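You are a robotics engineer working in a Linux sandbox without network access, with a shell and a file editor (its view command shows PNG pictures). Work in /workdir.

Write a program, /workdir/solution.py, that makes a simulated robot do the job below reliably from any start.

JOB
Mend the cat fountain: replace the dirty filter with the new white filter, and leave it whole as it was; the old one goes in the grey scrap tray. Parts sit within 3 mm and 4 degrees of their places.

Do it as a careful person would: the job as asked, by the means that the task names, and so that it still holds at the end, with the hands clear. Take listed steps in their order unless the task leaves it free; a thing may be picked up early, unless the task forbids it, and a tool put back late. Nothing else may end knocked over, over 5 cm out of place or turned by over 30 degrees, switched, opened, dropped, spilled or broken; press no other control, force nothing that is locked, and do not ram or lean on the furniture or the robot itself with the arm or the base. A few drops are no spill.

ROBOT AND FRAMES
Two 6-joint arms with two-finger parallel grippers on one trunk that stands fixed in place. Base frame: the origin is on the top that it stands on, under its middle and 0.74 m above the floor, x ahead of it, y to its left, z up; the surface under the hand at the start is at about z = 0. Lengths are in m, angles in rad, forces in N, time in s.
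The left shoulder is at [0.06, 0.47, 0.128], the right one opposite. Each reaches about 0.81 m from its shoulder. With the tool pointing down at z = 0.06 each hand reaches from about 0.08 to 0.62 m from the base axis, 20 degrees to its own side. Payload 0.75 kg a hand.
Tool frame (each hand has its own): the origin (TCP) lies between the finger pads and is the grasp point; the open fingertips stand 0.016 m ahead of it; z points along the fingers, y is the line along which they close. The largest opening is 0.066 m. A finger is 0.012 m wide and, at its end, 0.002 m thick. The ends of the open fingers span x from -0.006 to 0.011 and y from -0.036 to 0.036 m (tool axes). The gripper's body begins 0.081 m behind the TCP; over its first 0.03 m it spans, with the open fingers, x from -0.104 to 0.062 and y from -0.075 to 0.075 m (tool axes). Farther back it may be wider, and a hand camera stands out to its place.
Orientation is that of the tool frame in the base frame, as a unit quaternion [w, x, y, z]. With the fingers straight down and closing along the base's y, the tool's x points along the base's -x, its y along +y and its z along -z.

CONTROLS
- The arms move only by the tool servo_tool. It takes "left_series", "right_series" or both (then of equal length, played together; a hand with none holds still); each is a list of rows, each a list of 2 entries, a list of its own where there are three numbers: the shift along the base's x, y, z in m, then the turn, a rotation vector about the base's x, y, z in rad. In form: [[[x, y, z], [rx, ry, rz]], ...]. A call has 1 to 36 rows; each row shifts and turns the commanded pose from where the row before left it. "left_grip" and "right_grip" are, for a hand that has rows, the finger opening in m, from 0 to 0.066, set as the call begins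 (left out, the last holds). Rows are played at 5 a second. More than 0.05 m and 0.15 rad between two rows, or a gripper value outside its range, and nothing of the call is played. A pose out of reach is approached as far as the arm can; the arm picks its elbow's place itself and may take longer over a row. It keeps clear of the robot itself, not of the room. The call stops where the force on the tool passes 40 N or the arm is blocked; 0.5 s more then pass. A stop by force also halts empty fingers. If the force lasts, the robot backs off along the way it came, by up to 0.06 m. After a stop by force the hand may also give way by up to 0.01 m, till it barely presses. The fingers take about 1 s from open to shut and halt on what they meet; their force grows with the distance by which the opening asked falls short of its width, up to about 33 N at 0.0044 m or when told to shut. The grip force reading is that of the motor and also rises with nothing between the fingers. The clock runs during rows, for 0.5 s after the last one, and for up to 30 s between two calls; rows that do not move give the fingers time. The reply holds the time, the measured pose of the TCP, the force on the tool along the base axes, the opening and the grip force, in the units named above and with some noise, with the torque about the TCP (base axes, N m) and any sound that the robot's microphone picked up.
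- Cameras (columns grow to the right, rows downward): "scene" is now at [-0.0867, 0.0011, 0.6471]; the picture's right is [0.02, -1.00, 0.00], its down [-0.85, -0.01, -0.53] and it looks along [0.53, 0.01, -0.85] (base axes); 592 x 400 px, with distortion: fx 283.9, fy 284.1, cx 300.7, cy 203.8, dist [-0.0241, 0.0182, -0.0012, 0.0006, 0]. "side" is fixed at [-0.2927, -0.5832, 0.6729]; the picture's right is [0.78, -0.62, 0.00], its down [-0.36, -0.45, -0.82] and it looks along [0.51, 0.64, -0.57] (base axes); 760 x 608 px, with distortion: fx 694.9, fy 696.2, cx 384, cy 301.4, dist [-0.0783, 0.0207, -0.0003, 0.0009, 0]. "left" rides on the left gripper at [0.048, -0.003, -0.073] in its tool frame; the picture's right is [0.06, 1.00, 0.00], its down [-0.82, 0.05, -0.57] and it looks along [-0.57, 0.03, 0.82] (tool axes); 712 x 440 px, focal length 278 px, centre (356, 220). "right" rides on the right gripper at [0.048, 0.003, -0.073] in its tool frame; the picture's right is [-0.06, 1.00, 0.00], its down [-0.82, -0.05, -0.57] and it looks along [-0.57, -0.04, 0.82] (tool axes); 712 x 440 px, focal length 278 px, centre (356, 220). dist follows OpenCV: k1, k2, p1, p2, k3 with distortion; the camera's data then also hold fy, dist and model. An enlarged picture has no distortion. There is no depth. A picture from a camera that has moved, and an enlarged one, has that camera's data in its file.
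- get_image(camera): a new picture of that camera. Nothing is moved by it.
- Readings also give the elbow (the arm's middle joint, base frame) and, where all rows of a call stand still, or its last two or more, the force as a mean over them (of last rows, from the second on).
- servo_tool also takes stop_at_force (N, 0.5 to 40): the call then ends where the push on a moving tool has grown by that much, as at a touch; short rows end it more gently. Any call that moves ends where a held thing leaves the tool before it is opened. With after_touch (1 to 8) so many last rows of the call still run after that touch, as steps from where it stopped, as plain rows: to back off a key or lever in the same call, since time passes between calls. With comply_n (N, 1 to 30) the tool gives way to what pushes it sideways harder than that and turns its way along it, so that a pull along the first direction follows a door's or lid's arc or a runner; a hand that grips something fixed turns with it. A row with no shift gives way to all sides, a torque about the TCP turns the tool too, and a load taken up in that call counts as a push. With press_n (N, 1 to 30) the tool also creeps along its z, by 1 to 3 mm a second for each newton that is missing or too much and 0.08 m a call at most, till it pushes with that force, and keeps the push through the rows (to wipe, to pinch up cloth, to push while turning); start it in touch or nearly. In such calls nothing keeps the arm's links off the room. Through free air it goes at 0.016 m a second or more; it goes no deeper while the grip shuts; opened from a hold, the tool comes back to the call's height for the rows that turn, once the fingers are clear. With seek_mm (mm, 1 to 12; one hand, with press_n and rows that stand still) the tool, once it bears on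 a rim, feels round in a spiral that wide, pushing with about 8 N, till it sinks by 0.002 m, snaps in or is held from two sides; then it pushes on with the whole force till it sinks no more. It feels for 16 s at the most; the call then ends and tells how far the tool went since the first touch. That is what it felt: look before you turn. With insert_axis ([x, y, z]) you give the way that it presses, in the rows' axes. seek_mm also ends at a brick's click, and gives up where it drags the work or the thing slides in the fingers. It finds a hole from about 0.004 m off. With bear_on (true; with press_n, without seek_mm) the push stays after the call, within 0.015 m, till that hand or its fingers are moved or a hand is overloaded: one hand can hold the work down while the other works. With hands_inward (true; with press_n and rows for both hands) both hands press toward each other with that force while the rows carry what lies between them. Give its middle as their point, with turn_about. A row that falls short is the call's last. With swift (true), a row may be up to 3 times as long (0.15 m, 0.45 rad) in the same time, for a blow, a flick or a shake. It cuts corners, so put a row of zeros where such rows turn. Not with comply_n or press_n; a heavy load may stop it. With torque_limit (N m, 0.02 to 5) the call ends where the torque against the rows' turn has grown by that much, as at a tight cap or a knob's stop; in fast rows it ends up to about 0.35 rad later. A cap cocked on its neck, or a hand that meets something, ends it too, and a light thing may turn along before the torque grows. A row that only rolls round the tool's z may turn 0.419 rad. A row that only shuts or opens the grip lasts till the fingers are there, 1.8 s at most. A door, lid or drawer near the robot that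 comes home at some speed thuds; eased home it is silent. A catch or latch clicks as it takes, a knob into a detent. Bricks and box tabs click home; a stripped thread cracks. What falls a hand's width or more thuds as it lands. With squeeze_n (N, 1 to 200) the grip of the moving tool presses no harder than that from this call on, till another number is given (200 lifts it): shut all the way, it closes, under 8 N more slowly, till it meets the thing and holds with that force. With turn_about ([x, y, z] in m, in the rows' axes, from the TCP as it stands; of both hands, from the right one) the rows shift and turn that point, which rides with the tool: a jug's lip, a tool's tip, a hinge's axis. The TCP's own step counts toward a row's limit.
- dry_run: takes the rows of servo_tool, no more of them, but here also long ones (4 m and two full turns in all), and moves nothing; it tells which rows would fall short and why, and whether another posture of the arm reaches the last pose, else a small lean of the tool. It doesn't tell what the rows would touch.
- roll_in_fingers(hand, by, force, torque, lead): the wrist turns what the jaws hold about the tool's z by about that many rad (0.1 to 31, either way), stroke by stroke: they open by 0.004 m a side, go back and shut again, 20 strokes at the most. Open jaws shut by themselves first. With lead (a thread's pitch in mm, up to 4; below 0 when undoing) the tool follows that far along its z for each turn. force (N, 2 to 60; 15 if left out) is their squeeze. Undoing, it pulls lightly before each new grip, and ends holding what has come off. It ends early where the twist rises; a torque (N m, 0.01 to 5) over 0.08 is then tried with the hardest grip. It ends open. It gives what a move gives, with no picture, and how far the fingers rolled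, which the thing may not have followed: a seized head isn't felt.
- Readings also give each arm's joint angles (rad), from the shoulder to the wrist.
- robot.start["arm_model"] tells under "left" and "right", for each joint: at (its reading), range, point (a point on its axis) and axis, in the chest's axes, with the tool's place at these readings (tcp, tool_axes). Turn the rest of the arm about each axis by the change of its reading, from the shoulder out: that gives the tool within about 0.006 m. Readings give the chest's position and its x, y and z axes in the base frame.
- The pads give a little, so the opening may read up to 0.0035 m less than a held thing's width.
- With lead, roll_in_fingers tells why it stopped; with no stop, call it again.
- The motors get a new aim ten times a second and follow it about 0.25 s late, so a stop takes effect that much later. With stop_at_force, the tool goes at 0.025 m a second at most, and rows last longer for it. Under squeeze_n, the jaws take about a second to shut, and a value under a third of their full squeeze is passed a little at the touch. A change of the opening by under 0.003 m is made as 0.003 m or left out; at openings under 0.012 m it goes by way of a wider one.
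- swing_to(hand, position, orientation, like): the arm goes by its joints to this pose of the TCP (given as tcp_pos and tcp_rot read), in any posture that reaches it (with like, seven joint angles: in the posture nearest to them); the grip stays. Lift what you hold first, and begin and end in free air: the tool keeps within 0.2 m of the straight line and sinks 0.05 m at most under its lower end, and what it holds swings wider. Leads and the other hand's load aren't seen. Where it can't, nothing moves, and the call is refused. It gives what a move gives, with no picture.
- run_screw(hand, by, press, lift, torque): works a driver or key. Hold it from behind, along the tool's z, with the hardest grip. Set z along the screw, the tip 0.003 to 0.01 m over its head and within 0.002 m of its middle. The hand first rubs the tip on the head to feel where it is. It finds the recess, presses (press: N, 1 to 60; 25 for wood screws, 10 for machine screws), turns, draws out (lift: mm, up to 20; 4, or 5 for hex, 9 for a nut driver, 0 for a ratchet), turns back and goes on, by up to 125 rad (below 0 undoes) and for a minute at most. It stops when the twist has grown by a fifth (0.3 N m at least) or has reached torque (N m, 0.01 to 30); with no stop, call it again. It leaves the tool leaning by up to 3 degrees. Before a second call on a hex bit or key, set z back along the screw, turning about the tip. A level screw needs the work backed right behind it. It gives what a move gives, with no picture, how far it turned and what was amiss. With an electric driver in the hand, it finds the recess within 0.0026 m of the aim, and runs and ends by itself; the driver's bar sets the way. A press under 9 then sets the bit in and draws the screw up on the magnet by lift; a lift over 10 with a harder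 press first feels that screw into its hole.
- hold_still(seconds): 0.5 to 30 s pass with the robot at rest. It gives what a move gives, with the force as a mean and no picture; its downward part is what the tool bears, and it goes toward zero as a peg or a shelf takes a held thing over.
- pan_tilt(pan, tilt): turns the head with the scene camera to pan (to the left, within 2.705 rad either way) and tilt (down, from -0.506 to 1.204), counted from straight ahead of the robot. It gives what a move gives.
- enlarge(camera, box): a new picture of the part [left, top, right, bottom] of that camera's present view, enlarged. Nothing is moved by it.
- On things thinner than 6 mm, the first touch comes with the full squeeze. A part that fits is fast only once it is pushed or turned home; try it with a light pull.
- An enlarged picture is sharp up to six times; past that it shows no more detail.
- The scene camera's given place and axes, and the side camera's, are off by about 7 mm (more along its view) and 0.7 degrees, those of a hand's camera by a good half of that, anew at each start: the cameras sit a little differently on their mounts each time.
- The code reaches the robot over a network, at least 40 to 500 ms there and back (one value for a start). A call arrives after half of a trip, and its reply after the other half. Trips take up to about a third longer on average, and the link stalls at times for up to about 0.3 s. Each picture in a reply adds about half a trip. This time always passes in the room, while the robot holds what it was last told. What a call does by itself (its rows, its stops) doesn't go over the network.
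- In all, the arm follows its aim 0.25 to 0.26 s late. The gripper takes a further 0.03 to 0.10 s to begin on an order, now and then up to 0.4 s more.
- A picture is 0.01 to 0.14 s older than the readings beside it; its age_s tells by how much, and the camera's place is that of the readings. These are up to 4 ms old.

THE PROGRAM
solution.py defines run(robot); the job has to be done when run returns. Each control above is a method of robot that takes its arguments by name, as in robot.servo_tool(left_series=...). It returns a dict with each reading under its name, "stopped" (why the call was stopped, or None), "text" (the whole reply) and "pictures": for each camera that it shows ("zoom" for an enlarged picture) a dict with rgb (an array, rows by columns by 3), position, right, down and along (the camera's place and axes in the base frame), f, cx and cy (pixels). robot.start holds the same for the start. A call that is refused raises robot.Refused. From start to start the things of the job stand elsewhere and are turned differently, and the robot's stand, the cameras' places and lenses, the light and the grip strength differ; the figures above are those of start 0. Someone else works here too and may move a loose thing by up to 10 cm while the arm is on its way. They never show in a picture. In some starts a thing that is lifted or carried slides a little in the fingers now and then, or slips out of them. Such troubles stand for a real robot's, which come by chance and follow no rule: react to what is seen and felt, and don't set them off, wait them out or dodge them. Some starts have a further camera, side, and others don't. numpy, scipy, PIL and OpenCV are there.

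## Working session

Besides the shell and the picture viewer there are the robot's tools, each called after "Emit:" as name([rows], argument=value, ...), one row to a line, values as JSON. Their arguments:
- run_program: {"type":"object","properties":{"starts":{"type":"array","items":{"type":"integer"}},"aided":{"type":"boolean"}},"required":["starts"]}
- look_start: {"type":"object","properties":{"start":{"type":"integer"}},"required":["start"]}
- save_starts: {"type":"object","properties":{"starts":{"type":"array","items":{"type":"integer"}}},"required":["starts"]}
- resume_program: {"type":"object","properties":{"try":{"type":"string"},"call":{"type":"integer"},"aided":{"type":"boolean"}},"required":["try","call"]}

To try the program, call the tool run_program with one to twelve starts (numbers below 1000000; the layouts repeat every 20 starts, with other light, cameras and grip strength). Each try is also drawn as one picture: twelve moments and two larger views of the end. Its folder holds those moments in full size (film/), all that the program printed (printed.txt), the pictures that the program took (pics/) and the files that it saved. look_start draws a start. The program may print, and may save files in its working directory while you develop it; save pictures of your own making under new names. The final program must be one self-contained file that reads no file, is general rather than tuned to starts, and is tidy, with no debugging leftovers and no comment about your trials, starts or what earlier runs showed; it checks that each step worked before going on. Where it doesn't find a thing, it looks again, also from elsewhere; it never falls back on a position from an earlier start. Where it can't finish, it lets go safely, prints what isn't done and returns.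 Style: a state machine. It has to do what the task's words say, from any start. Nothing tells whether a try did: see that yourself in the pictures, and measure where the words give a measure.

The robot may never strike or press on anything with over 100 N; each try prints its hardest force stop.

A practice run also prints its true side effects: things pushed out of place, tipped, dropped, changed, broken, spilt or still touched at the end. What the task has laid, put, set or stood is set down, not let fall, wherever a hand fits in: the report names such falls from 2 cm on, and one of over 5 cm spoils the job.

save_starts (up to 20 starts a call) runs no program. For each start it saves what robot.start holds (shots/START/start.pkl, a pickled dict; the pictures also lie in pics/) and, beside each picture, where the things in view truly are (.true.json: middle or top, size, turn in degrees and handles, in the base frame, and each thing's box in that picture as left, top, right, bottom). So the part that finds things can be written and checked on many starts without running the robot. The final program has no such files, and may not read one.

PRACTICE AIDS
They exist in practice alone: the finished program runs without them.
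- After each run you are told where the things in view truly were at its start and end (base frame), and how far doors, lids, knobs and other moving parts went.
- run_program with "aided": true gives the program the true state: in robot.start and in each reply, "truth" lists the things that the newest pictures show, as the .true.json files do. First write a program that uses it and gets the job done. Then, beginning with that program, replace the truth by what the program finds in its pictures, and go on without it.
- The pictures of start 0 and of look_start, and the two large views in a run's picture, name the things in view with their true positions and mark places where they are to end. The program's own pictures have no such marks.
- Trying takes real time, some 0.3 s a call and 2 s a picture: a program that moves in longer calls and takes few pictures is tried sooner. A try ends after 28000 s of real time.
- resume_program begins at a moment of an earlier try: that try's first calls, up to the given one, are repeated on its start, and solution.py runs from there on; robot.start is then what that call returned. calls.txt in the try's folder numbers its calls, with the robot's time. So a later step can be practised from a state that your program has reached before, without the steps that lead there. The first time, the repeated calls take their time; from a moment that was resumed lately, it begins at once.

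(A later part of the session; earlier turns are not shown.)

```bash
cd /workdir; ls; cat build.sh; wc -l src/* dev/*.py; cat src/00_head.py src/10_view.py
```

```text
build.sh
dev
pics
runs
shots
solution.py
src
start0
#!/bin/bash
cd /workdir
cat src/00_head.py src/10_view.py src/12_parts.py src/20_arm.py src/30_scene.py src/40_job.py > solution.py
[ "$1" = final ] || cat dev/wrap.py >> solution.py
python3 -c "import solution" && wc -l solution.py
    52 src/00_head.py
   227 src/10_view.py
   156 src/12_parts.py
   216 src/20_arm.py
   117 src/30_scene.py
   424 src/40_job.py
    19 dev/an5.py
    14 dev/an5b.py
    13 dev/an5c.py
    18 dev/an7.py
    10 dev/arms.py
    20 dev/dbg.py
    30 dev/drops.py
    25 dev/e1.py
    37 dev/e10.py
    42 dev/e11.py
    48 dev/e12.py
    26 dev/e13.py
    15 dev/e2.py
    27 dev/e3.py
    33 dev/e4.py
    35 dev/e5.py
    24 dev/e6.py
    18 dev/e7.py
    16 dev/e8.py
    50 dev/e9.py
    24 dev/kin.py
    50 dev/lib0.py
    23 dev/models.py
    14 dev/mont.py
    19 dev/refit.py
    19 dev/replay.py
    15 dev/sheet.py
    20 dev/sim.py
    14 dev/slides.py
    10 dev/t1.py
    54 dev/t2.py
    11 dev/t3.py
    44 dev/t4.py
    16 dev/t5.py
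     5 dev/t6.py
    41 dev/t7.py
    10 dev/trace_test.py
    15 dev/ts.py
    23 dev/vis.py
    88 dev/wrap.py
  2227 total
"""Mend the cat fountain: swap the dirty filter for the white one and rebuild it."""
from contextlib import suppress
from copy import copy
from dataclasses import dataclass
from enum import Enum, auto
from functools import partial
from typing import Callable

import cv2
import numpy as np
from scipy import ndimage
from scipy.spatial.transform import Rotation

UP = np.array([0.0, 0.0, 1.0])
ZERO = np.zeros(3)


def turn(vector):
    return Rotation.from_rotvec(vector).as_matrix()


def turn_vector(matrix):
    return Rotation.from_matrix(matrix).as_rotvec()


def unit(v):
    return v / np.linalg.norm(v)


def flat(v):
    return np.array([v[0], v[1], 0.0])


def at_height(v, z):
    return np.array([v[0], v[1], z])


def turn_between(a, b):
    """The smallest rotation that takes direction a to direction b."""
    axis = np.cross(a, b)
    size = np.linalg.norm(axis)
    return np.eye(3) if size < 1e-9 else turn(axis / size * np.arctan2(size, a @ b))


def wrap(angle, period=2 * np.pi):
    return (angle + period / 2) % period - period / 2


def tool_axes(heading, lean, roll=0.0):
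    """Fingers down, tipped by lean towards heading, then rolled about themselves."""
    return turn(UP * heading) @ turn([0, -lean, 0]) @ np.diag([-1.0, 1.0, -1.0]) @ turn(UP * roll)



class Pose:
    """A place with axes. For a part: the middle of its foot, with z up its axis."""

    def __init__(self, pos, rot=np.eye(3)):
        self.pos, self.rot = np.array(pos, float), rot
        self.support = self.in_view = 0

    def __call__(self, local):
        return self.pos + np.asarray(local) @ self.rot.T

    def __matmul__(self, other):
        return Pose(self(other.pos), self.rot @ other.rot)

    def inverse(self):
        return Pose(-self.pos @ self.rot, self.rot.T)

    def local(self, point):
        return (point - self.pos) @ self.rot

    def shifted(self, shift):
        return Pose(self.pos + shift, self.rot)

    def spun(self, angle):
        return Pose(self.pos, self.rot @ turn(UP * angle))

    def nudged(self, change):
        return Pose(self.pos + change[:3], turn(change[3:]) @ self.rot)

    @property
    def share(self):
        return min(self.support / max(self.in_view, 1), 1.0)

    @property
    def axis(self):
        return self.rot[:, 2]

    @property
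    def tilt(self):
        return np.arccos(np.clip(self.axis[2], -1, 1))

    @property
    def yaw(self):
        level = turn_between(self.axis, UP) @ self.rot
        return np.arctan2(level[1, 0], level[0, 0])


def robot_mask(r, g, b):
    """The black shapes that reach in from the picture's border."""
    top = np.maximum(np.maximum(r, g), b)
    black = (top < 62) & (top - np.minimum(np.minimum(r, g), b) < 10 + 0.22 * top)
    labels = ndimage.label(cv2.morphologyEx(black.astype(np.uint8), cv2.MORPH_OPEN, np.ones((7, 7), np.uint8)))[0]
    border = np.setdiff1d(np.r_[labels[0], labels[-1], labels[:, 0], labels[:, -1]], 0)
    return cv2.dilate(np.isin(labels, border).astype(np.uint8), np.ones((7, 7), np.uint8))


CHANNELS = {
    "teal": lambda r, g, b: g - r,
    "white": lambda r, g, b: np.minimum(r, b),
    "yellow": lambda r, g, b: g - b,
    "grey": lambda r, g, b: b - r,
    "slate": lambda r, g, b: -(r + 2 * np.abs(g - r)) / 4,
    "wood": lambda r, g, b: (r - b) / (r + b + 20),
    "pale": lambda r, g, b: b / (g + 40),
    "light": lambda r, g, b: (r + g + b) / 3,
    "dark": lambda r, g, b: -(r + g + b) / 3,
    "robot": robot_mask,
}


def camera_of(picture):
    axes = np.array([picture["right"], picture["down"], picture["along"]], float)
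    return Pose(picture["position"], Rotation.from_matrix(axes.T).as_matrix())


class View:
    """A picture with its camera."""

    def __init__(self, picture, camera=None):
        self.rgb = cv2.GaussianBlur(picture["rgb"].astype(np.float32), (0, 0), 0.6)
        self.size = np.array(self.rgb.shape[1::-1])
        self.camera = camera or camera_of(picture)
        self.focal = np.array([picture["f"], picture.get("fy", picture["f"])])
        self.centre = np.array([picture["cx"], picture["cy"]]) - 0.5
        self.distortion = np.array(picture.get("dist", np.zeros(5)), float)
        self._channels = {}

    def changes_since(self, earlier):
        """This view with all that looks as in an earlier one painted over in the table's colour."""
        changed = (np.abs(self.rgb - earlier.rgb).max(-1) > 14).astype(np.uint8)
        changed = cv2.dilate(cv2.morphologyEx(changed, cv2.MORPH_OPEN, np.ones((3, 3))), np.ones((3, 3)))
        width, height = self.size
        table = np.median(self.rgb[height // 3:-height // 4, width // 4:-width // 4], (0, 1))
        view = copy(self)
        view.rgb, view._channels = np.where(changed[..., None], self.rgb, table), {}
        return view

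    def project(self, points):
        local = self.camera.local(points)
        xy = local[..., :2] / np.maximum(local[..., 2:], 1e-3)
        if self.distortion.any():
            k1, k2, p1, p2, k3 = self.distortion
            x, y = xy[..., 0], xy[..., 1]
            r2 = np.minimum(x * x + y * y, 4.0)
            radial = 1 + r2 * (k1 + r2 * (k2 + r2 * k3))
            xy = np.stack([x * radial + 2 * p1 * x * y + p2 * (r2 + 2 * x * x),
                           y * radial + 2 * p2 * x * y + p1 * (r2 + 2 * y * y)], -1)
        return xy * self.focal + self.centre

    def within(self, pixels):
        return np.all((pixels > 2) & (pixels < self.size - 3), -1)

    def unhidden(self, pixels):
        return self.within(pixels) & (self.sample("robot", pixels) < 0.3)

    def sample(self, channel, pixels):
        """Values of a grey picture in which one material stands out."""
        if channel not in self._channels:
            self._channels[channel] = CHANNELS[channel](*np.moveaxis(self.rgb, -1, 0)).astype(np.float32)
        return ndimage.map_coordinates(self._channels[channel], np.moveaxis(pixels, -1, 0)[::-1],
                                       order=1, mode="nearest")

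    def contrast(self, channels, inside, outside, cap):
        """How much more the pixels inside show of a material than those outside, from -1 to 1."""
        step = np.max([self.sample(name, inside) - self.sample(name, outside) for name in channels.split()], 0)
        return np.clip(step / cap, -1, 1)


class Edges:
    """Points on edges of a part, each with the way along the edge and the way out of the material."""

    def __init__(self, channels, points, along, outward, contrast=8.0, reach=np.inf):
        self.channels, self.points, self.along, self.outward = channels, points, along, outward
        self.contrast, self.reach = contrast, reach

    def strength(self, view, pose, gap, shifts=ZERO):
        inside, outside = (view.project(pose(self.points + side * gap * self.outward) + shifts) for side in (-1, 1))
        return view.contrast(self.channels, inside, outside, 3 * self.contrast).mean(-1)


def spokes_of(count):
    angles = np.arange(count) * 2 * np.pi / count
    return np.stack([np.cos(angles), np.sin(angles), 0 * angles], -1)


def circle(channels, radius, height, count, inward=False, **options):
    out = spokes_of(count)
    return Edges(channels, out * radius + UP * height, np.cross(UP, out), -out if inward else out, **options)


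def disc_outline(channels, radius, bottom, top, eye, count, **options):
    """A disc's outline: the top edge where the wall faces away from the eye, else the bottom edge."""
    edges = circle(channels, radius, top, count, **options)
    edges.points[edges.outward @ eye > radius, 2] = bottom
    return edges


def cylinder_sides(channels, radius, bottom, top, eye, count, **options):
    spread = np.arccos(radius / max(np.hypot(eye[0], eye[1]), radius))
    angles = np.repeat(np.arctan2(eye[1], eye[0]) + np.array([-spread, spread]), count)
    out = np.stack([np.cos(angles), np.sin(angles), 0 * angles], -1)
    heights = np.tile(np.linspace(bottom, top, count), 2)[:, None]
    return Edges(channels, out * radius + UP * heights, np.tile(UP, (2 * count, 1)), out, **options)


def radial_bars(channels, count, radii, half_width, height, **options):
    """Both sides of thin bars that run out from the middle."""
    out = np.repeat(spokes_of(count), 2 * len(radii), 0)
    side = np.cross(UP, out) * np.tile([1, -1], count * len(radii))[:, None]
    middle = out * np.tile(np.repeat(radii, 2), count)[:, None] + UP * height
    return Edges(channels, middle + side * half_width, out, side, **options)


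def straight_edges(channels, lines, count, **options):
    """Edges from lines, each given by its two ends and the way out of the material."""
    first, last, outward = (np.repeat(column, count, 0) for column in np.moveaxis(np.array(lines, float), 1, 0))
    shares = np.tile((np.arange(count) + 1) / (count + 1), len(lines))[:, None]
    return Edges(channels, first + shares * (last - first), last - first, outward, **options)


def find_edges(view, pose, edges, span):
    """Search across each predicted edge: gives the points, normals and pixels found, and how many are in view."""
    pixels = view.project(pose(edges.points))
    along = view.project(pose(edges.points + 1e-4 * edges.along)) - pixels
    outward = view.project(pose(edges.points + 1e-4 * edges.outward)) - pixels
    normals = along[:, ::-1] * [1, -1] / (np.linalg.norm(along, axis=1, keepdims=True) + 1e-12)
    normals *= np.where(np.sum(normals * outward, 1) < 0, -1, 1)[:, None]
    span = min(span, edges.reach)
    offsets = np.arange(-np.ceil(span) - 1.5, np.ceil(span) + 1.6, 0.5)
    track = pixels[:, None] + offsets[:, None] * normals[:, None]
    profiles = np.array([view.sample(name, track) for name in edges.channels.split()])
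    fall, offsets = (profiles[..., :-4] - profiles[..., 4:]).max(0), offsets[2:-2]
    clear = view.unhidden(track[:, 2:-2])
    score = fall * clear * np.exp(-0.5 * (offsets / span) ** 2)
    rows, best = np.arange(len(pixels)), 1 + np.argmax(score[:, 1:-1], 1)
    before, peak, after = fall[rows, best - 1], fall[rows, best], fall[rows, best + 1]
    shift = np.clip(0.5 * (before - after) / np.minimum(before - 2 * peak + after, -1e-6), -1.5, 1.5)
    found = pixels + (offsets[best] + 0.5 * shift)[:, None] * normals
    good = clear[rows, best] & (peak > edges.contrast)
    return edges.points[good], normals[good], found[good], int(clear[:, len(offsets) // 2].sum())


def fit_pose(view, model, pose, spans, axis, tilt_spread, height_spread):
    """Fit a part's pose to its edges with ever narrower searches, drawn towards an axis and its first height.

    The pose comes back with the counts of the edge points that are in view and of those that support it.
    """
    height = pose.pos[2]
    for span in spans:
        found = [find_edges(view, pose, edges, span) for edges in model(pose.local(view.camera.pos))]
        points, normals, pixels = (np.concatenate([f[i] for f in found]) for i in range(3))
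        scale = max(0.25 * span, 0.6)

        def errors(p):
            priors = np.r_[np.cross(axis, p.axis) / tilt_spread, (p.pos[2] - height) / height_spread]
            return np.r_[np.sum((view.project(p(points)) - pixels) * normals, 1), priors * 2 * scale]

        for _ in range(3):
            error = errors(pose)
            weight = np.r_[1 / np.sqrt(1 + (error[:-4] / scale) ** 2), np.ones(4)]
            jac = np.stack([errors(pose.nudged(1e-5 * e)) - error for e in np.eye(6)], 1) * weight[:, None] / 1e-5
            damping = np.diag([1e4] * 3 + [1e2] * 3) * scale ** 2
            pose = pose.nudged(-np.linalg.solve(jac.T @ jac + damping, jac.T @ (error * weight)))
    pose.support = int(np.sum(np.abs(errors(pose)[:-4]) < 1.2))
    pose.in_view = sum(f[3] for f in found)
    return pose
```

```bash
cd /workdir; cat src/12_parts.py src/20_arm.py
```

```text
def dish_model(eye):
    return [disc_outline("teal", 0.086, 0.0094, 0.018, eye, 96, contrast=12),
            radial_bars("dark", 24, [0.054, 0.060, 0.066], 0.00105, 0.011, reach=4),
            circle("dark", 0.05, 0.011, 24, inward=True, reach=4),
            circle("dark", 0.0702, 0.011, 24, reach=4),
            circle("dark", 0.0077, 0.034, 16, reach=4)]


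def tank_model(eye):
    tip = circle("teal", 0.0022, 0.127, 16)
    far = np.argsort(tip.outward @ eye)[:6]
    return [circle("white", 0.0857, 0.0863, 96, contrast=6),
            circle("light", 0.0824, 0.0863, 96, inward=True, contrast=6, reach=4),
            cylinder_sides("teal", 0.0068, 0.094, 0.111, eye, 12, contrast=15),
            Edges("teal", tip.points[far], tip.along[far], tip.outward[far], contrast=15)]


def filter_model(channels, eye):
    return [disc_outline(channels, 0.062, 0.0, 0.012, eye, 96, contrast=6),
            circle(channels + " light", 0.062, 0.012, 48, contrast=6),
            radial_bars("light", 6, np.linspace(0.03, 0.055, 5), 0.0012, 0.012, contrast=4, reach=3),
            circle("dark", 0.00765, 0.031, 32, reach=6)]


def daisy_model(eye):
    out = np.repeat(spokes_of(8), 7, 0)
    side = np.cross(UP, out)
    angles = np.tile(np.radians(np.linspace(-60, 60, 7)), 8)[:, None]
    normals = out * np.cos(angles) + side * np.sin(angles)
    petals = 0.0211 * out + 0.0076 * normals + 0.0092 * UP
    return [Edges("white", petals, np.cross(UP, normals), normals, contrast=10),
            cylinder_sides("yellow", 0.0133, 0.015, 0.021, eye, 6, contrast=15),
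            circle("dark", 0.00285, 0.028, 16, contrast=5, reach=5)]


def tray_model(eye):
    lines = []
    for sign in (-1, 1):
        lines += [[[sign * 0.09, -0.08, 0.035], [sign * 0.09, 0.08, 0.035], [sign, 0, 0]],
                  [[-0.075, sign * 0.095, 0.035], [0.075, sign * 0.095, 0.035], [0, sign, 0]]]
    return [straight_edges("grey light", lines, 24, contrast=8)]


@dataclass(eq=False)
class Part:
    """What the robot knows of a thing: its looks, and how it is gripped and seated."""

    name: str
    model: Callable      # its edges as seen from an eye in its own axes; outlines come first
    radius: float
    blob: tuple          # colour channels, a radius inside, a radius outside, and their height
    period: float = 0.0  # the turn after which it looks the same
    pattern: int = 0     # which of its edges show that turn; those before are outlines
    grip: float = 0.0    # height of the grip above its foot
    width: float = 0.0   # width between the fingers
    seat: float = 0.0    # height of its foot in the fountain
    paleness: tuple = (-np.inf, np.inf)

    def right_shade(self, view, pixels):
        paleness = view.sample("pale", pixels)
        return (paleness > self.paleness[0]) & (paleness < self.paleness[1])

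    def candidates(self, view, guess, distance, heights, count):
        """The places around a guess where a blob of the part's size and colour shows best, each with its score."""
        channels, inner, outer, level = self.blob
        step = np.clip(distance / 12, 0.002, 0.006)
        line = np.arange(-distance, distance + 1e-6, step)
        shifts = np.stack(np.meshgrid(line, line, heights), -1).reshape(-1, 3)
        shifts = shifts[np.hypot(shifts[:, 0], shifts[:, 1]) < distance + step]
        inside, outside = (view.project(guess(spokes_of(32) * radius + UP * level) + shifts[:, None])
                           for radius in (inner, outer))
        clear = view.unhidden(inside) & view.unhidden(outside)
        contrast = view.contrast(channels, inside, outside, 40) * self.right_shade(view, inside)
        score = np.sum(contrast * clear, 1) / (clear.sum(1) + 8)
        for _ in range(count):
            best = shifts[np.argmax(score)]
            yield guess.shifted(best), score.max()
            score[np.linalg.norm(shifts - best, axis=1) < 0.003 + 0.07 * distance] = -1

    def slanted_candidates(self, view, middle, distance, heights):
        """The best place around a middle for each way that the part may lean, the clearest first."""
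        slants = [np.eye(3)] + [turn(axis * tilt) for tilt in (0.45, 0.8, 1.15) for axis in spokes_of(10)]
        guesses = (Pose(middle - rot[:, 2] * self.blob[3], rot) for rot in slants)
        scored = [next(self.candidates(view, guess, distance, heights, 1)) for guess in guesses]
        return [pose for pose, _ in sorted(scored, key=lambda pair: -pair[1])]

    def best_spin(self, view, pose):
        edges = self.model(pose.local(view.camera.pos))[self.pattern]
        spins = [pose.spun(share * self.period) for share in np.arange(-12, 12) / 24]
        return max(spins, key=lambda spun: edges.strength(view, spun, 0.0012))

    def refine(self, view, start, tilt_spread, height_spread):
        """A fit by way of each outline: first the outline, then the pattern's turn, then all edges."""
        pixels = view.focal[0] / np.linalg.norm(start.pos - view.camera.pos)
        spans = np.maximum(pixels * self.radius * np.array([0.12, 0.07, 0.035]), 3)
        priors = (start.axis, tilt_spread, height_spread)
        if self.period and self.pattern == 0:
            start = self.best_spin(view, start)
        for outline in range(max(self.pattern, 1)):
            pose = fit_pose(view, lambda eye: [self.model(eye)[outline]], start, spans, *priors)
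            if self.period:
                pose = self.best_spin(view, pose)
            yield fit_pose(view, self.model, pose, [spans[1], spans[2], 4, 3, 2], *priors)

    def best_of(self, view, fits):
        """The best supported fit. It loses its support if the face there has the wrong colour."""
        best = max(fits, key=lambda fit: fit.support * fit.share)
        face = view.project(best(spokes_of(32) * self.blob[1] + UP * self.blob[3]))
        face = face[view.unhidden(face)]
        if self.right_shade(view, face).sum() <= len(face) / 2:
            best.support = 0
        return best

    def locate(self, view, guess, distance, tilt_spread=0.06, height_spread=0.015):
        """The pose near a guess that fits a close view best."""
        fits = [fit_pose(view, self.model, guess, [8, 5, 4, 3, 2], guess.axis, tilt_spread, height_spread)]
        for start, _ in self.candidates(view, guess, distance, np.linspace(-1, 1, 5) * height_spread, 14):
            if any(fit.share > 0.8 and fit.support > 50 for fit in fits):
                break
            fits += self.refine(view, start, tilt_spread, height_spread)
        return self.best_of(view, fits)

    def locate_aslant(self, view, middle, distance):
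        """The pose near a middle that fits a close view best, however the part leans."""
        starts = self.slanted_candidates(view, middle, distance, np.linspace(-1, 1, 3) * distance)
        return self.best_of(view, [fit for start in starts[:16] for fit in self.refine(view, start, 0.5, 0.04)])


TANK = Part("tank", tank_model, 0.086, ("white", 0.080, 0.091, 0.086))
TRAY = Part("scrap tray", tray_model, 0.12, ("slate", 0.075, 0.135, 0.035), np.pi)
OLD = Part("dirty filter", partial(filter_model, "yellow teal"), 0.062, ("yellow teal", 0.057, 0.067, 0.009),
           np.pi / 3, 2, grip=0.0245, width=0.030, seat=0.054, paleness=(0.0, 0.62))
NEW = Part("white filter", partial(filter_model, "white"), 0.062, ("white", 0.057, 0.067, 0.008),
           np.pi / 3, 2, grip=0.0245, width=0.030, seat=0.054, paleness=(0.62, 2.0))
DISH = Part("dish", dish_model, 0.086, ("teal", 0.081, 0.091, 0.013),
            np.pi / 12, 1, grip=0.026, width=0.034, seat=0.081)
DAISY = Part("daisy", daisy_model, 0.029, ("white", 0.021, 0.032, 0.01),
             np.pi / 4, 0, grip=0.0235, width=0.0265, seat=0.117)


def find_fingers(view):
    """How far the open fingers lie from where a hand camera's data put them, and how clearly they show."""
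    lines = []
    for side in (-1, 1):
        near, far = [0.0092, side * 0.033, 0.016], [-0.0012, side * 0.033, 0.016]
        lines += [[near, far, [0, -side, 0]], [far, [-0.0109, side * 0.033, -0.04], [0, -side, 0]],
                  [near, [0.0161, side * 0.0384, -0.01], [1, 0, 0.3]]]
    edges, shift = straight_edges("dark", lines, 8, contrast=14), ZERO
    for step, count in ((0.002, 8), (0.0006, 4)):
        line = np.arange(-count, count + 1) * step
        shifts = shift + np.stack(np.meshgrid(line, line, line), -1).reshape(-1, 3)
        strength = edges.strength(view, Pose(ZERO), step, shifts[:, None])
        shift = shifts[np.argmax(strength)]
    return shift, strength.max()


class Setback(Exception):
    """A step did not work out."""


class Link:
    """The robot, with its latest readings and the sounds it has heard."""

    def __init__(self, robot):
        self.robot, self.state, self.heard = robot, dict(robot.start), ""

    def call(self, control, **arguments):
        reply = getattr(self.robot, control)(**arguments)
        self.state.update(reply)
        self.heard += str(reply.get("heard") or "")
        return reply

    def picture(self, camera):
        return self.call("get_image", camera=camera)["pictures"][camera]


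class Arm:
    """One arm with its camera, and moves that allow for its joints' friction and softness.

    Poses are those of the real hand: the read position, and the read axes turned by a skew that is
    learnt from seeing level things.
    """

    JOINTS = [0, 1, 3, 4, 5, 6]
    DEAD_BAND = np.array([0.0017, 0.016, 0.0055, 0.0012, 0.0027, 0.0025])
    STIFFNESS = np.array([145.0, 250.0, 400.0, 40.0, 90.0, 20.0])
    RESOLUTION = np.array([0.0005, 0.0012, 0.0012, 0.003, 0.002, 0.006])
    LINK, HAND, STRETCH = 0.303, 0.2, 0.592

    def __init__(self, link, name):
        self.link, self.name = link, name
        self.side = 1 if name == "left" else -1
        model = link.robot.start["arm_model"][name]
        chest = np.array(link.state["chest position"])
        self.home_joints = np.array(model["at"])[self.JOINTS]
        self.points = np.array(model["point"])[self.JOINTS] + chest
        self.joint_axes = [unit(a) for a in np.array(model["axis"])[self.JOINTS]]
        self.home = Pose(model["tcp"] + chest, Rotation.from_matrix(np.array(model["tool_axes"]).T).as_matrix())
        self.shoulder = self.points[1]
        self.aim = self.read
        self.forget_slack()
        self.skew = np.eye(3)
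        self.given_mount = self.mount = None
        self.way_back = []

    def reading(self, what):
        return self.link.state[f"{self.name}_{what}"]

    @property
    def read(self):
        return Pose(self.reading("tcp_pos"), Rotation.from_quat(np.roll(self.reading("tcp_rot"), -1)).as_matrix())

    @property
    def tool(self):
        return self.read @ Pose(ZERO, self.skew)

    @property
    def joints(self):
        return self.inverse(self.read, np.array(self.reading("joint angles"))[self.JOINTS])

    def forward(self, q):
        """The tool's pose and the Jacobian at joint angles q."""
        frame, axes, points = Pose(ZERO), [], []
        for axis, point, angle in zip(self.joint_axes, self.points, q - self.home_joints):
            axes.append(frame.rot @ axis)
            points.append(frame(point))
            step = turn(axes[-1] * angle)
            frame = Pose(points[-1] - step @ points[-1], step) @ frame
        tool = frame @ self.home
        return tool, np.vstack([np.cross(axes, tool.pos - np.array(points)).T, np.transpose(axes)])

    def inverse(self, pose, q):
        for _ in range(25):
            tool, jac = self.forward(q)
            error = np.r_[pose.pos - tool.pos, turn_vector(pose.rot @ tool.rot.T)]
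            if np.abs(error).max() < 2e-5:
                break
            q = q + np.clip(np.linalg.solve(jac.T @ jac + 1e-4 * np.eye(6), jac.T @ error), -0.4, 0.4)
        return q

    def heading_to(self, point):
        return np.arctan2(point[1] - self.shoulder[1], point[0] - self.shoulder[0])

    def distance_to(self, point):
        return np.linalg.norm(flat(point - self.shoulder))

    def reaches(self, pose):
        """Whether a pose leaves the elbow and the wrist bent, and the hand clear of the shoulder."""
        ahead = flat(pose.pos - self.shoulder)
        if np.linalg.norm(ahead) < 0.155 + 0.2 * max(pose.axis @ unit(ahead), -0.05):
            return False
        wrist = pose.pos - self.HAND * pose.axis - self.shoulder
        distance, out = np.linalg.norm(wrist), np.linalg.norm(flat(wrist))
        if distance > self.STRETCH or out < 0.08 or wrist @ ahead < 0:
            return False
        slope = np.arctan2(wrist[2], out) - np.arccos(distance / (2 * self.LINK))
        forearm = flat(wrist) / out * np.cos(slope) + UP * np.sin(slope)
        return np.cos(2.05) < forearm @ pose.axis < np.cos(0.33) and pose.axis[2] < forearm[2]

    def drawn_in(self, pose):
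        """The pose, moved towards the shoulder if it lies beyond the arm's stretch."""
        wrist = pose.pos - self.HAND * pose.axis - self.shoulder
        room = np.sqrt((self.STRETCH + 0.007) ** 2 - wrist[2] ** 2)
        return pose.shifted(flat(wrist) * min(room / np.linalg.norm(flat(wrist)) - 1, 0))

    def play(self, aims, **options):
        """Send commanded poses as rows."""
        rows = []
        for aim in aims:
            shift, spin = aim.pos - self.aim.pos, turn_vector(aim.rot @ self.aim.rot.T)
            parts = int(max(np.linalg.norm(shift) / 0.048, np.linalg.norm(spin) / 0.145)) + 1
            rows += [[(shift / parts).tolist(), (spin / parts).tolist()]] * parts
            self.aim = aim
        for first in range(0, len(rows), 36):
            reply = self.link.call("servo_tool", **{f"{self.name}_series": rows[first:first + 36]}, **options)
            if reply["stopped"]:
                self.aim = self.read
                raise Setback(f"the {self.name} arm {reply['stopped']}")
        return reply

    def slack(self):
        """How far each joint's command lies beyond the joint."""
        q = self.joints
        return self.inverse(self.aim, q) - q

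    def forget_slack(self):
        self.slack_down, self.slack_up = -self.DEAD_BAND, self.DEAD_BAND

    def move(self, target, step=0.03, free=True, opening=None):
        """A straight move that eases out. In free air it learns the slack at which each joint slides."""
        start, first = self.read, self.joints
        shift, spin = target.pos - start.pos, turn_vector(target.rot @ self.skew.T @ start.rot.T)
        count = int(1.5 * max(np.linalg.norm(shift) / step, np.linalg.norm(spin) / 0.12)) + 1
        q, anchor, sense, slack, aims = first, first, np.zeros(6), self.slack(), []
        for share in 1 - np.linspace(1, 0, count + 1)[1:] ** 1.5:
            q = self.inverse(self.drawn_in(Pose(start.pos + share * shift, turn(share * spin) @ start.rot)), q)
            moving = np.abs(q - anchor) > self.RESOLUTION
            sense, anchor = np.where(moving, np.sign(q - anchor), sense), np.where(moving, q, anchor)
            slack = np.select([sense > 0, sense < 0], [self.slack_up, self.slack_down], slack)
            aims.append(self.forward(q + slack)[0])
        self.play(aims + aims[-1:] * 2, **({} if opening is None else {f"{self.name}_grip": opening}))
        if free:
            change = np.clip(self.slack() - slack, -self.DEAD_BAND - 0.004, self.DEAD_BAND + 0.004) * np.abs(sense)
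            width = self.slack_up - self.slack_down
            if np.linalg.norm(shift) < 0.04:
                wider = np.clip(width + change * sense, self.DEAD_BAND, 3 * self.DEAD_BAND) - width
            else:
                wider = np.zeros(6)
            self.slack_up = self.slack_up + change + wider * (sense < 0)
            self.slack_down = self.slack_down + change - wider * (sense > 0)

    def travel(self, target, height, **options):
        """Go up to a height, across, and down to the target."""
        here = self.tool
        if here.pos[2] < height - 0.01:
            self.move(Pose(at_height(here.pos, height), here.rot), step=0.02)
        if target.pos[2] < height - 0.01:
            self.move(Pose(at_height(target.pos, height), target.rot), **options)
        self.move(target, **options)

    def sink_to(self, target, heights, up=UP):
        """Come down on a target by way of heights above it, so that the joints slide steadily at the end."""
        for height in heights:
            self.move(target.shifted(up * height), step=0.01)

    def feel_down(self, target, heights, up=UP):
        """Sink through heights above a target till something bears the tool; gives the height reached, or None."""
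        unborne = self.reading("force") @ up
        for height in heights:
            self.move(target.shifted(up * height), step=0.006, free=False)
            reached = (self.tool.pos - target.pos) @ up
            lag, push = reached - height, self.reading("force") @ up - unborne
            if lag > 0.0055 or (lag > 0.002 and push > 8):
                return reached
        return None

    def push(self, force, upright=0.0):
        """Add a force to what the tool exerts. With upright, that share of its give is kept to the force's line."""
        q = self.inverse(self.aim, self.joints)
        jac = self.forward(q)[1]
        give = jac @ (jac[:3].T @ force / self.STIFFNESS)
        straight = np.r_[force / (force @ np.linalg.solve(jac[:3] / self.STIFFNESS @ jac[:3].T, force)) * (force @ force), ZERO]
        change = (1 - upright) * give + upright * straight
        return self.play([self.aim.nudged(change * share) for share in (1 / 3, 2 / 3, 1)])

    def relax(self):
        """Stop pressing."""
        self.play([self.forward(self.joints + (self.slack_up + self.slack_down) / 2)[0]] * 2)

    def grip(self, opening):
        self.play([self.aim], **{f"{self.name}_grip": opening})

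    def calibrate(self):
        """Find the camera's real mount from where the open fingers show; tells whether they showed well."""
        picture = self.link.picture(self.name)
        self.given_mount = self.read.inverse() @ camera_of(picture)
        shift, clarity = find_fingers(View(picture, self.given_mount))
        self.mount = self.given_mount.shifted(-shift) if clarity > 0.7 else None
        return self.mount is not None

    def look(self):
        picture = self.link.picture(self.name)
        read = camera_of(picture) @ self.given_mount.inverse()
        return View(picture, read @ Pose(ZERO, self.skew) @ self.mount)

    def level_by(self, pose):
        """Correct the skew by a thing that is known to stand level; gives its corrected pose."""
        tool, righting = self.tool, turn_between(pose.axis, UP)
        self.skew = self.read.rot.T @ righting @ tool.rot
        return Pose(tool.pos + righting @ (pose.pos - tool.pos), righting @ pose.rot)
```

```bash
cd /workdir; cat src/30_scene.py; cat dev/wrap.py
```

```text
class Scene:
    """The table as the head's camera shows it."""

    MIDDLE = np.array([0.25, 0.0, 0.0])
    POLE = np.array([0.02, 0.0, 0.0])

    def __init__(self, link):
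        self.link = link
        self.view = View(link.robot.start["pictures"]["scene"])
        self.head = tuple(link.state["head pan, tilt"])
        self.orderly = self.view  # the last view in which all things were accounted for
        self.rise = 0.0           # how much higher things truly stand than the camera's data put them

    def refresh(self):
        self.view = View(self.link.picture("scene"))

    def turn_head(self, pan, tilt):
        self.link.call("pan_tilt", pan=pan, tilt=tilt)
        self.refresh()

    def close_up(self, point, half_height):
        """An enlarged picture around a point, or None if the point is out of view."""
        view = self.view
        middle = view.project(point)
        if not view.within(middle):
            return None
        half = half_height * view.focal[0] / view.camera.local(point)[2] * view.size / view.size[1]
        box = np.r_[np.maximum(middle - half, 0), np.minimum(middle + half, view.size)]
        return View(self.link.call("enlarge", camera="scene", box=box.round().astype(int).tolist())["pictures"]["zoom"])

    def slid(self, part, fit, rise):
        """A fit, slid along the line of sight."""
        ray = fit(UP * part.blob[3]) - self.view.camera.pos
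        return fit.shifted(ray * rise / ray[2])

    def measure(self, part, guess):
        """The best fit in a close-up around a guess, stood level at the guess's height."""
        view = self.close_up(guess(UP * part.blob[3]), part.radius + 0.04)
        if view is None:
            return Pose(guess.pos)
        fit = part.locate(view, guess, 0.03, tilt_spread=0.02, height_spread=0.012)
        rise = guess.pos[2] - fit.pos[2]
        pose = Pose(self.slid(part, fit, rise).pos, turn(UP * fit.yaw))
        pose.support, pose.in_view = fit.support * (abs(rise) < 0.035), fit.in_view
        if pose.share > 0.8:
            self.rise = (self.rise + rise) / 2
        return pose

    def confirm(self, part, guess):
        pose = self.measure(part, guess)
        return pose if pose.share > 0.55 and pose.support >= 40 else None

    def has_moved(self, part, place):
        """Whether a part has left its place, as far as it can be seen past a hand."""
        pose = self.measure(part, place)
        if pose.in_view < 40:
            return False
        return pose.share < 0.25 or np.linalg.norm(pose.pos - place.pos) > 0.008

    def find(self, part, height, known):
        """Look for a part that stands at a height: where it was, all over the table, and with the head turned."""
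        found = known and self.confirm(part, Pose(at_height(known.pos, height), known.rot))
        turned = False
        for head in (None, (0.0, 1.2), (0.8, 1.0), (-0.8, 1.0)):
            if found:
                break
            if head:
                self.turn_head(*head)
                turned = True
            guesses = part.candidates(self.view, Pose(self.MIDDLE + UP * height), 0.55, [0.0], 4)
            found = next(filter(None, (self.confirm(part, guess) for guess, _ in guesses)), None)
        if turned:
            self.turn_head(*self.head)
        return found

    def spots_to_search(self, part, below):
        """A point below where a part fell, then the spots around it that have changed and look most like the part."""
        yield below + UP * part.blob[3]
        tried, view = [], self.view.changes_since(self.orderly)
        for guess in part.slanted_candidates(view, flat(below), 0.25, [0.015, 0.06, 0.105]):
            middle = guess(UP * part.blob[3])
            if len(tried) < 6 and all(np.linalg.norm(view.project(middle) - pixel) > 10 for pixel in tried):
                tried.append(view.project(middle))
                yield middle

    def find_fallen(self, part, below):
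        """Look for a part that has fallen, at any height and however it leans."""
        best = Pose(below)
        for middle in self.spots_to_search(part, below):
            view = self.close_up(middle, part.radius + 0.04)
            if view:
                best = max(best, part.locate_aslant(view, middle, 0.025), key=lambda fit: fit.support)
            if best.share > 0.7:
                break
        return self.slid(part, best, self.rise) if best.share > 0.27 else None

    def free_spots(self, part, taken):
        """Spots of bare table where a part and the hand have room, each with the room to spare."""
        spots = np.stack(np.meshgrid(np.arange(0.06, 0.46, 0.01), np.arange(-0.5, 0.505, 0.01), [0.0]), -1).reshape(-1, 3)
        room = np.linalg.norm(spots - self.POLE, axis=1) - 0.14
        for thing, place in taken:
            needed = 0.16 if thing is TANK else thing.radius + max(part.radius, 0.05)
            room = np.minimum(room, np.linalg.norm(spots - flat(place.pos), axis=1) - max(needed, thing.radius + part.radius))

        def wood(points):
            pixels = self.view.project(points)
            return np.where(self.view.within(pixels), self.view.sample("wood", pixels), -1)

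        radius = max(part.radius, 0.06)
        usual = np.percentile(wood(spots), 70)
        for margin in (0.0, 0.02):
            ring = np.concatenate([spokes_of(24) * (radius + margin), spokes_of(12) * radius / 2, [ZERO]])
            bare = np.all(wood(spots[:, None] + ring) > 0.6 * usual, 1)
            room = np.where(bare, room, np.minimum(room, margin))
        return spots[room > 0.015], room[room > 0.015]


# ---------------- development wrapper ----------------
import pickle, time, traceback
np.set_printoptions(precision=4, suppress=True, linewidth=220)
TN = {'dish': 'teal dish', 'tank': 'fountain tank', 'daisy': 'daisy spout', 'dirty filter': 'dirty filter', 'white filter': 'white filter', 'scrap tray': 'grey scrap tray'}
G = dict(link=None, calls=0, pics=0, fits=[], truth={})
import builtins
_LOG = []
def print(*a):
    line = ' '.join(map(str, a)); _LOG.append(line)
    if not line.startswith((' ', '[', 'fountain shift')): builtins.print(line[:400])
def mm(v): return '(' + ' '.join(f'{x*1e3:.1f}' for x in v) + ')'
def tpos(part):
    t = G['truth'].get(TN[part.name])
    return None if t is None else np.array([*t['centre'][:2], t['centre'][2] - t['size'][2] / 2])
def tdesc(*parts):
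    out = []
    for p in parts:
        t = G['truth'].get(TN[p.name])
        if t: out.append(f"{p.name[:5]} {mm(tpos(p))} y{t['yaw']:.0f} t{t['tilt']}")
    return ' | '.join(out)
_call = Link.call
def call(self, control, **a):
    r = _call(self, control, **a); G['calls'] += 1; G['pics'] += bool(r.get('pictures'))
    for t in r.get('truth') or []:
        if 'centre' in t: G['truth'][t['name']] = t
    if r.get('heard'): print(f"    #{G['calls']} heard", r['heard'])
    if r.get('stopped'): print(f"    #{G['calls']} STOPPED", r['stopped'])
    return r
Link.call = call
_pic = Link.picture
_init = View.__init__
def vinit(self, picture, camera=None):
    _init(self, picture, camera); self.picture = picture
View.__init__ = vinit
_loc = Part.locate
def locate(self, view, guess, distance, **k):
    t0 = time.process_time(); p = _loc(self, view, guess, distance, **k); t = tpos(self)
    cam = 'scene' if view.camera.pos[2] > 0.55 else 'hand'
    print(f"    #{G['calls']} fit{len(G['fits'])} {cam} {self.name[:5]} d{distance} sh {p.share:.2f} n {p.support} at {mm(p.pos)} yaw {np.degrees(p.yaw):.0f} tilt {np.degrees(p.tilt):.1f} vsguess {mm(p.pos-guess.pos)}" + (f" err {mm(p.pos-t)}" if t is not None else '') + f" {time.process_time()-t0:.1f}s")
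    pic = dict(view.picture); pic['rgb'] = cv2.imencode('.png', pic['rgb'])[1]
    G['fits'].append(dict(part=self.name, pic=pic, cam=(view.camera.pos, view.camera.rot), guess=(guess.pos, guess.rot), distance=distance, k=k, pose=(p.pos, p.rot), share=p.share, support=p.support, truth=dict(G['truth']), call=G['calls']))
    return p
Part.locate = locate
_feel = Arm.feel_down
def feel(self, target, heights):
    r = _feel(self, target, heights)
    print(f"    #{G['calls']} feel {self.name} reached {r if r is None else round(r*1e3,1)} off {mm(self.tool.pos-target.pos)} F {self.reading('force')} {tdesc(G['job'].part, TANK)}")
    return r
Arm.feel_down = feel
_sink = Arm.sink_to
def sink(self, target, heights):
    _sink(self, target, heights)
    print(f"    #{G['calls']} sunk {self.name} off {mm(self.tool.pos-target.pos-UP*heights[-1])} ang {np.degrees(turn_vector(self.tool.rot@target.rot.T)).round(1)} {tdesc(G['job'].part, TANK)}")
Arm.sink_to = sink
_move = Arm.move
def move(self, target, **k):
    _move(self, target, **k)
    if k.get('free') is False: print(f"        step #{G['calls']} z {target.pos[2]*1e3:.1f} off {mm(self.tool.pos-target.pos)} F {self.reading('force')} {tdesc(G['job'].part)}")
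Arm.move = move
_push = Arm.push
def push(self, force, **k):
    r = _push(self, force, **k)
    print(f"      push {self.name} {mm(self.tool.pos)} F {self.reading('force')} {tdesc(DAISY, DISH, TANK)}")
    return r
Arm.push = push
_cal = Arm.calibrate
def cal(self):
    r = _cal(self); print('    calibrate', self.name, r, self.mount and mm(self.mount.pos - self.given_mount.pos)); return r
Arm.calibrate = cal
for _s in State:
    if hasattr(Job, _s.name.lower()):
        def _w(f, name):
            def g(self):
                G['job'] = self
                print(f"[{self.link.state['time_s']:.0f}s #{G['calls']}] {name} {self.part and self.part.name} {self.hand and self.hand.name} lean {self.lean and round(np.degrees(self.lean))} open {self.hand and self.hand.reading('opening')} {tdesc(self.part) if self.part else ''}")
                return f(self)
            return g
        setattr(Job, _s.name.lower(), _w(getattr(Job, _s.name.lower()), _s.name))
_run = run
def run(robot):
    for t in robot.start.get('truth') or []:
        if 'centre' in t: G['truth'][t['name']] = t
    try: _run(robot)
    except Exception: print(traceback.format_exc())
    print(' calls', G['calls'], 'pics', G['pics'], 'cpu', time.process_time()); print(' ', tdesc(TANK, NEW, DISH, DAISY, OLD, TRAY)); open('log.txt', 'w').write('\n'.join(_LOG) + '\n')
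    pickle.dump(G['fits'], open('fits.pkl', 'wb'))
```

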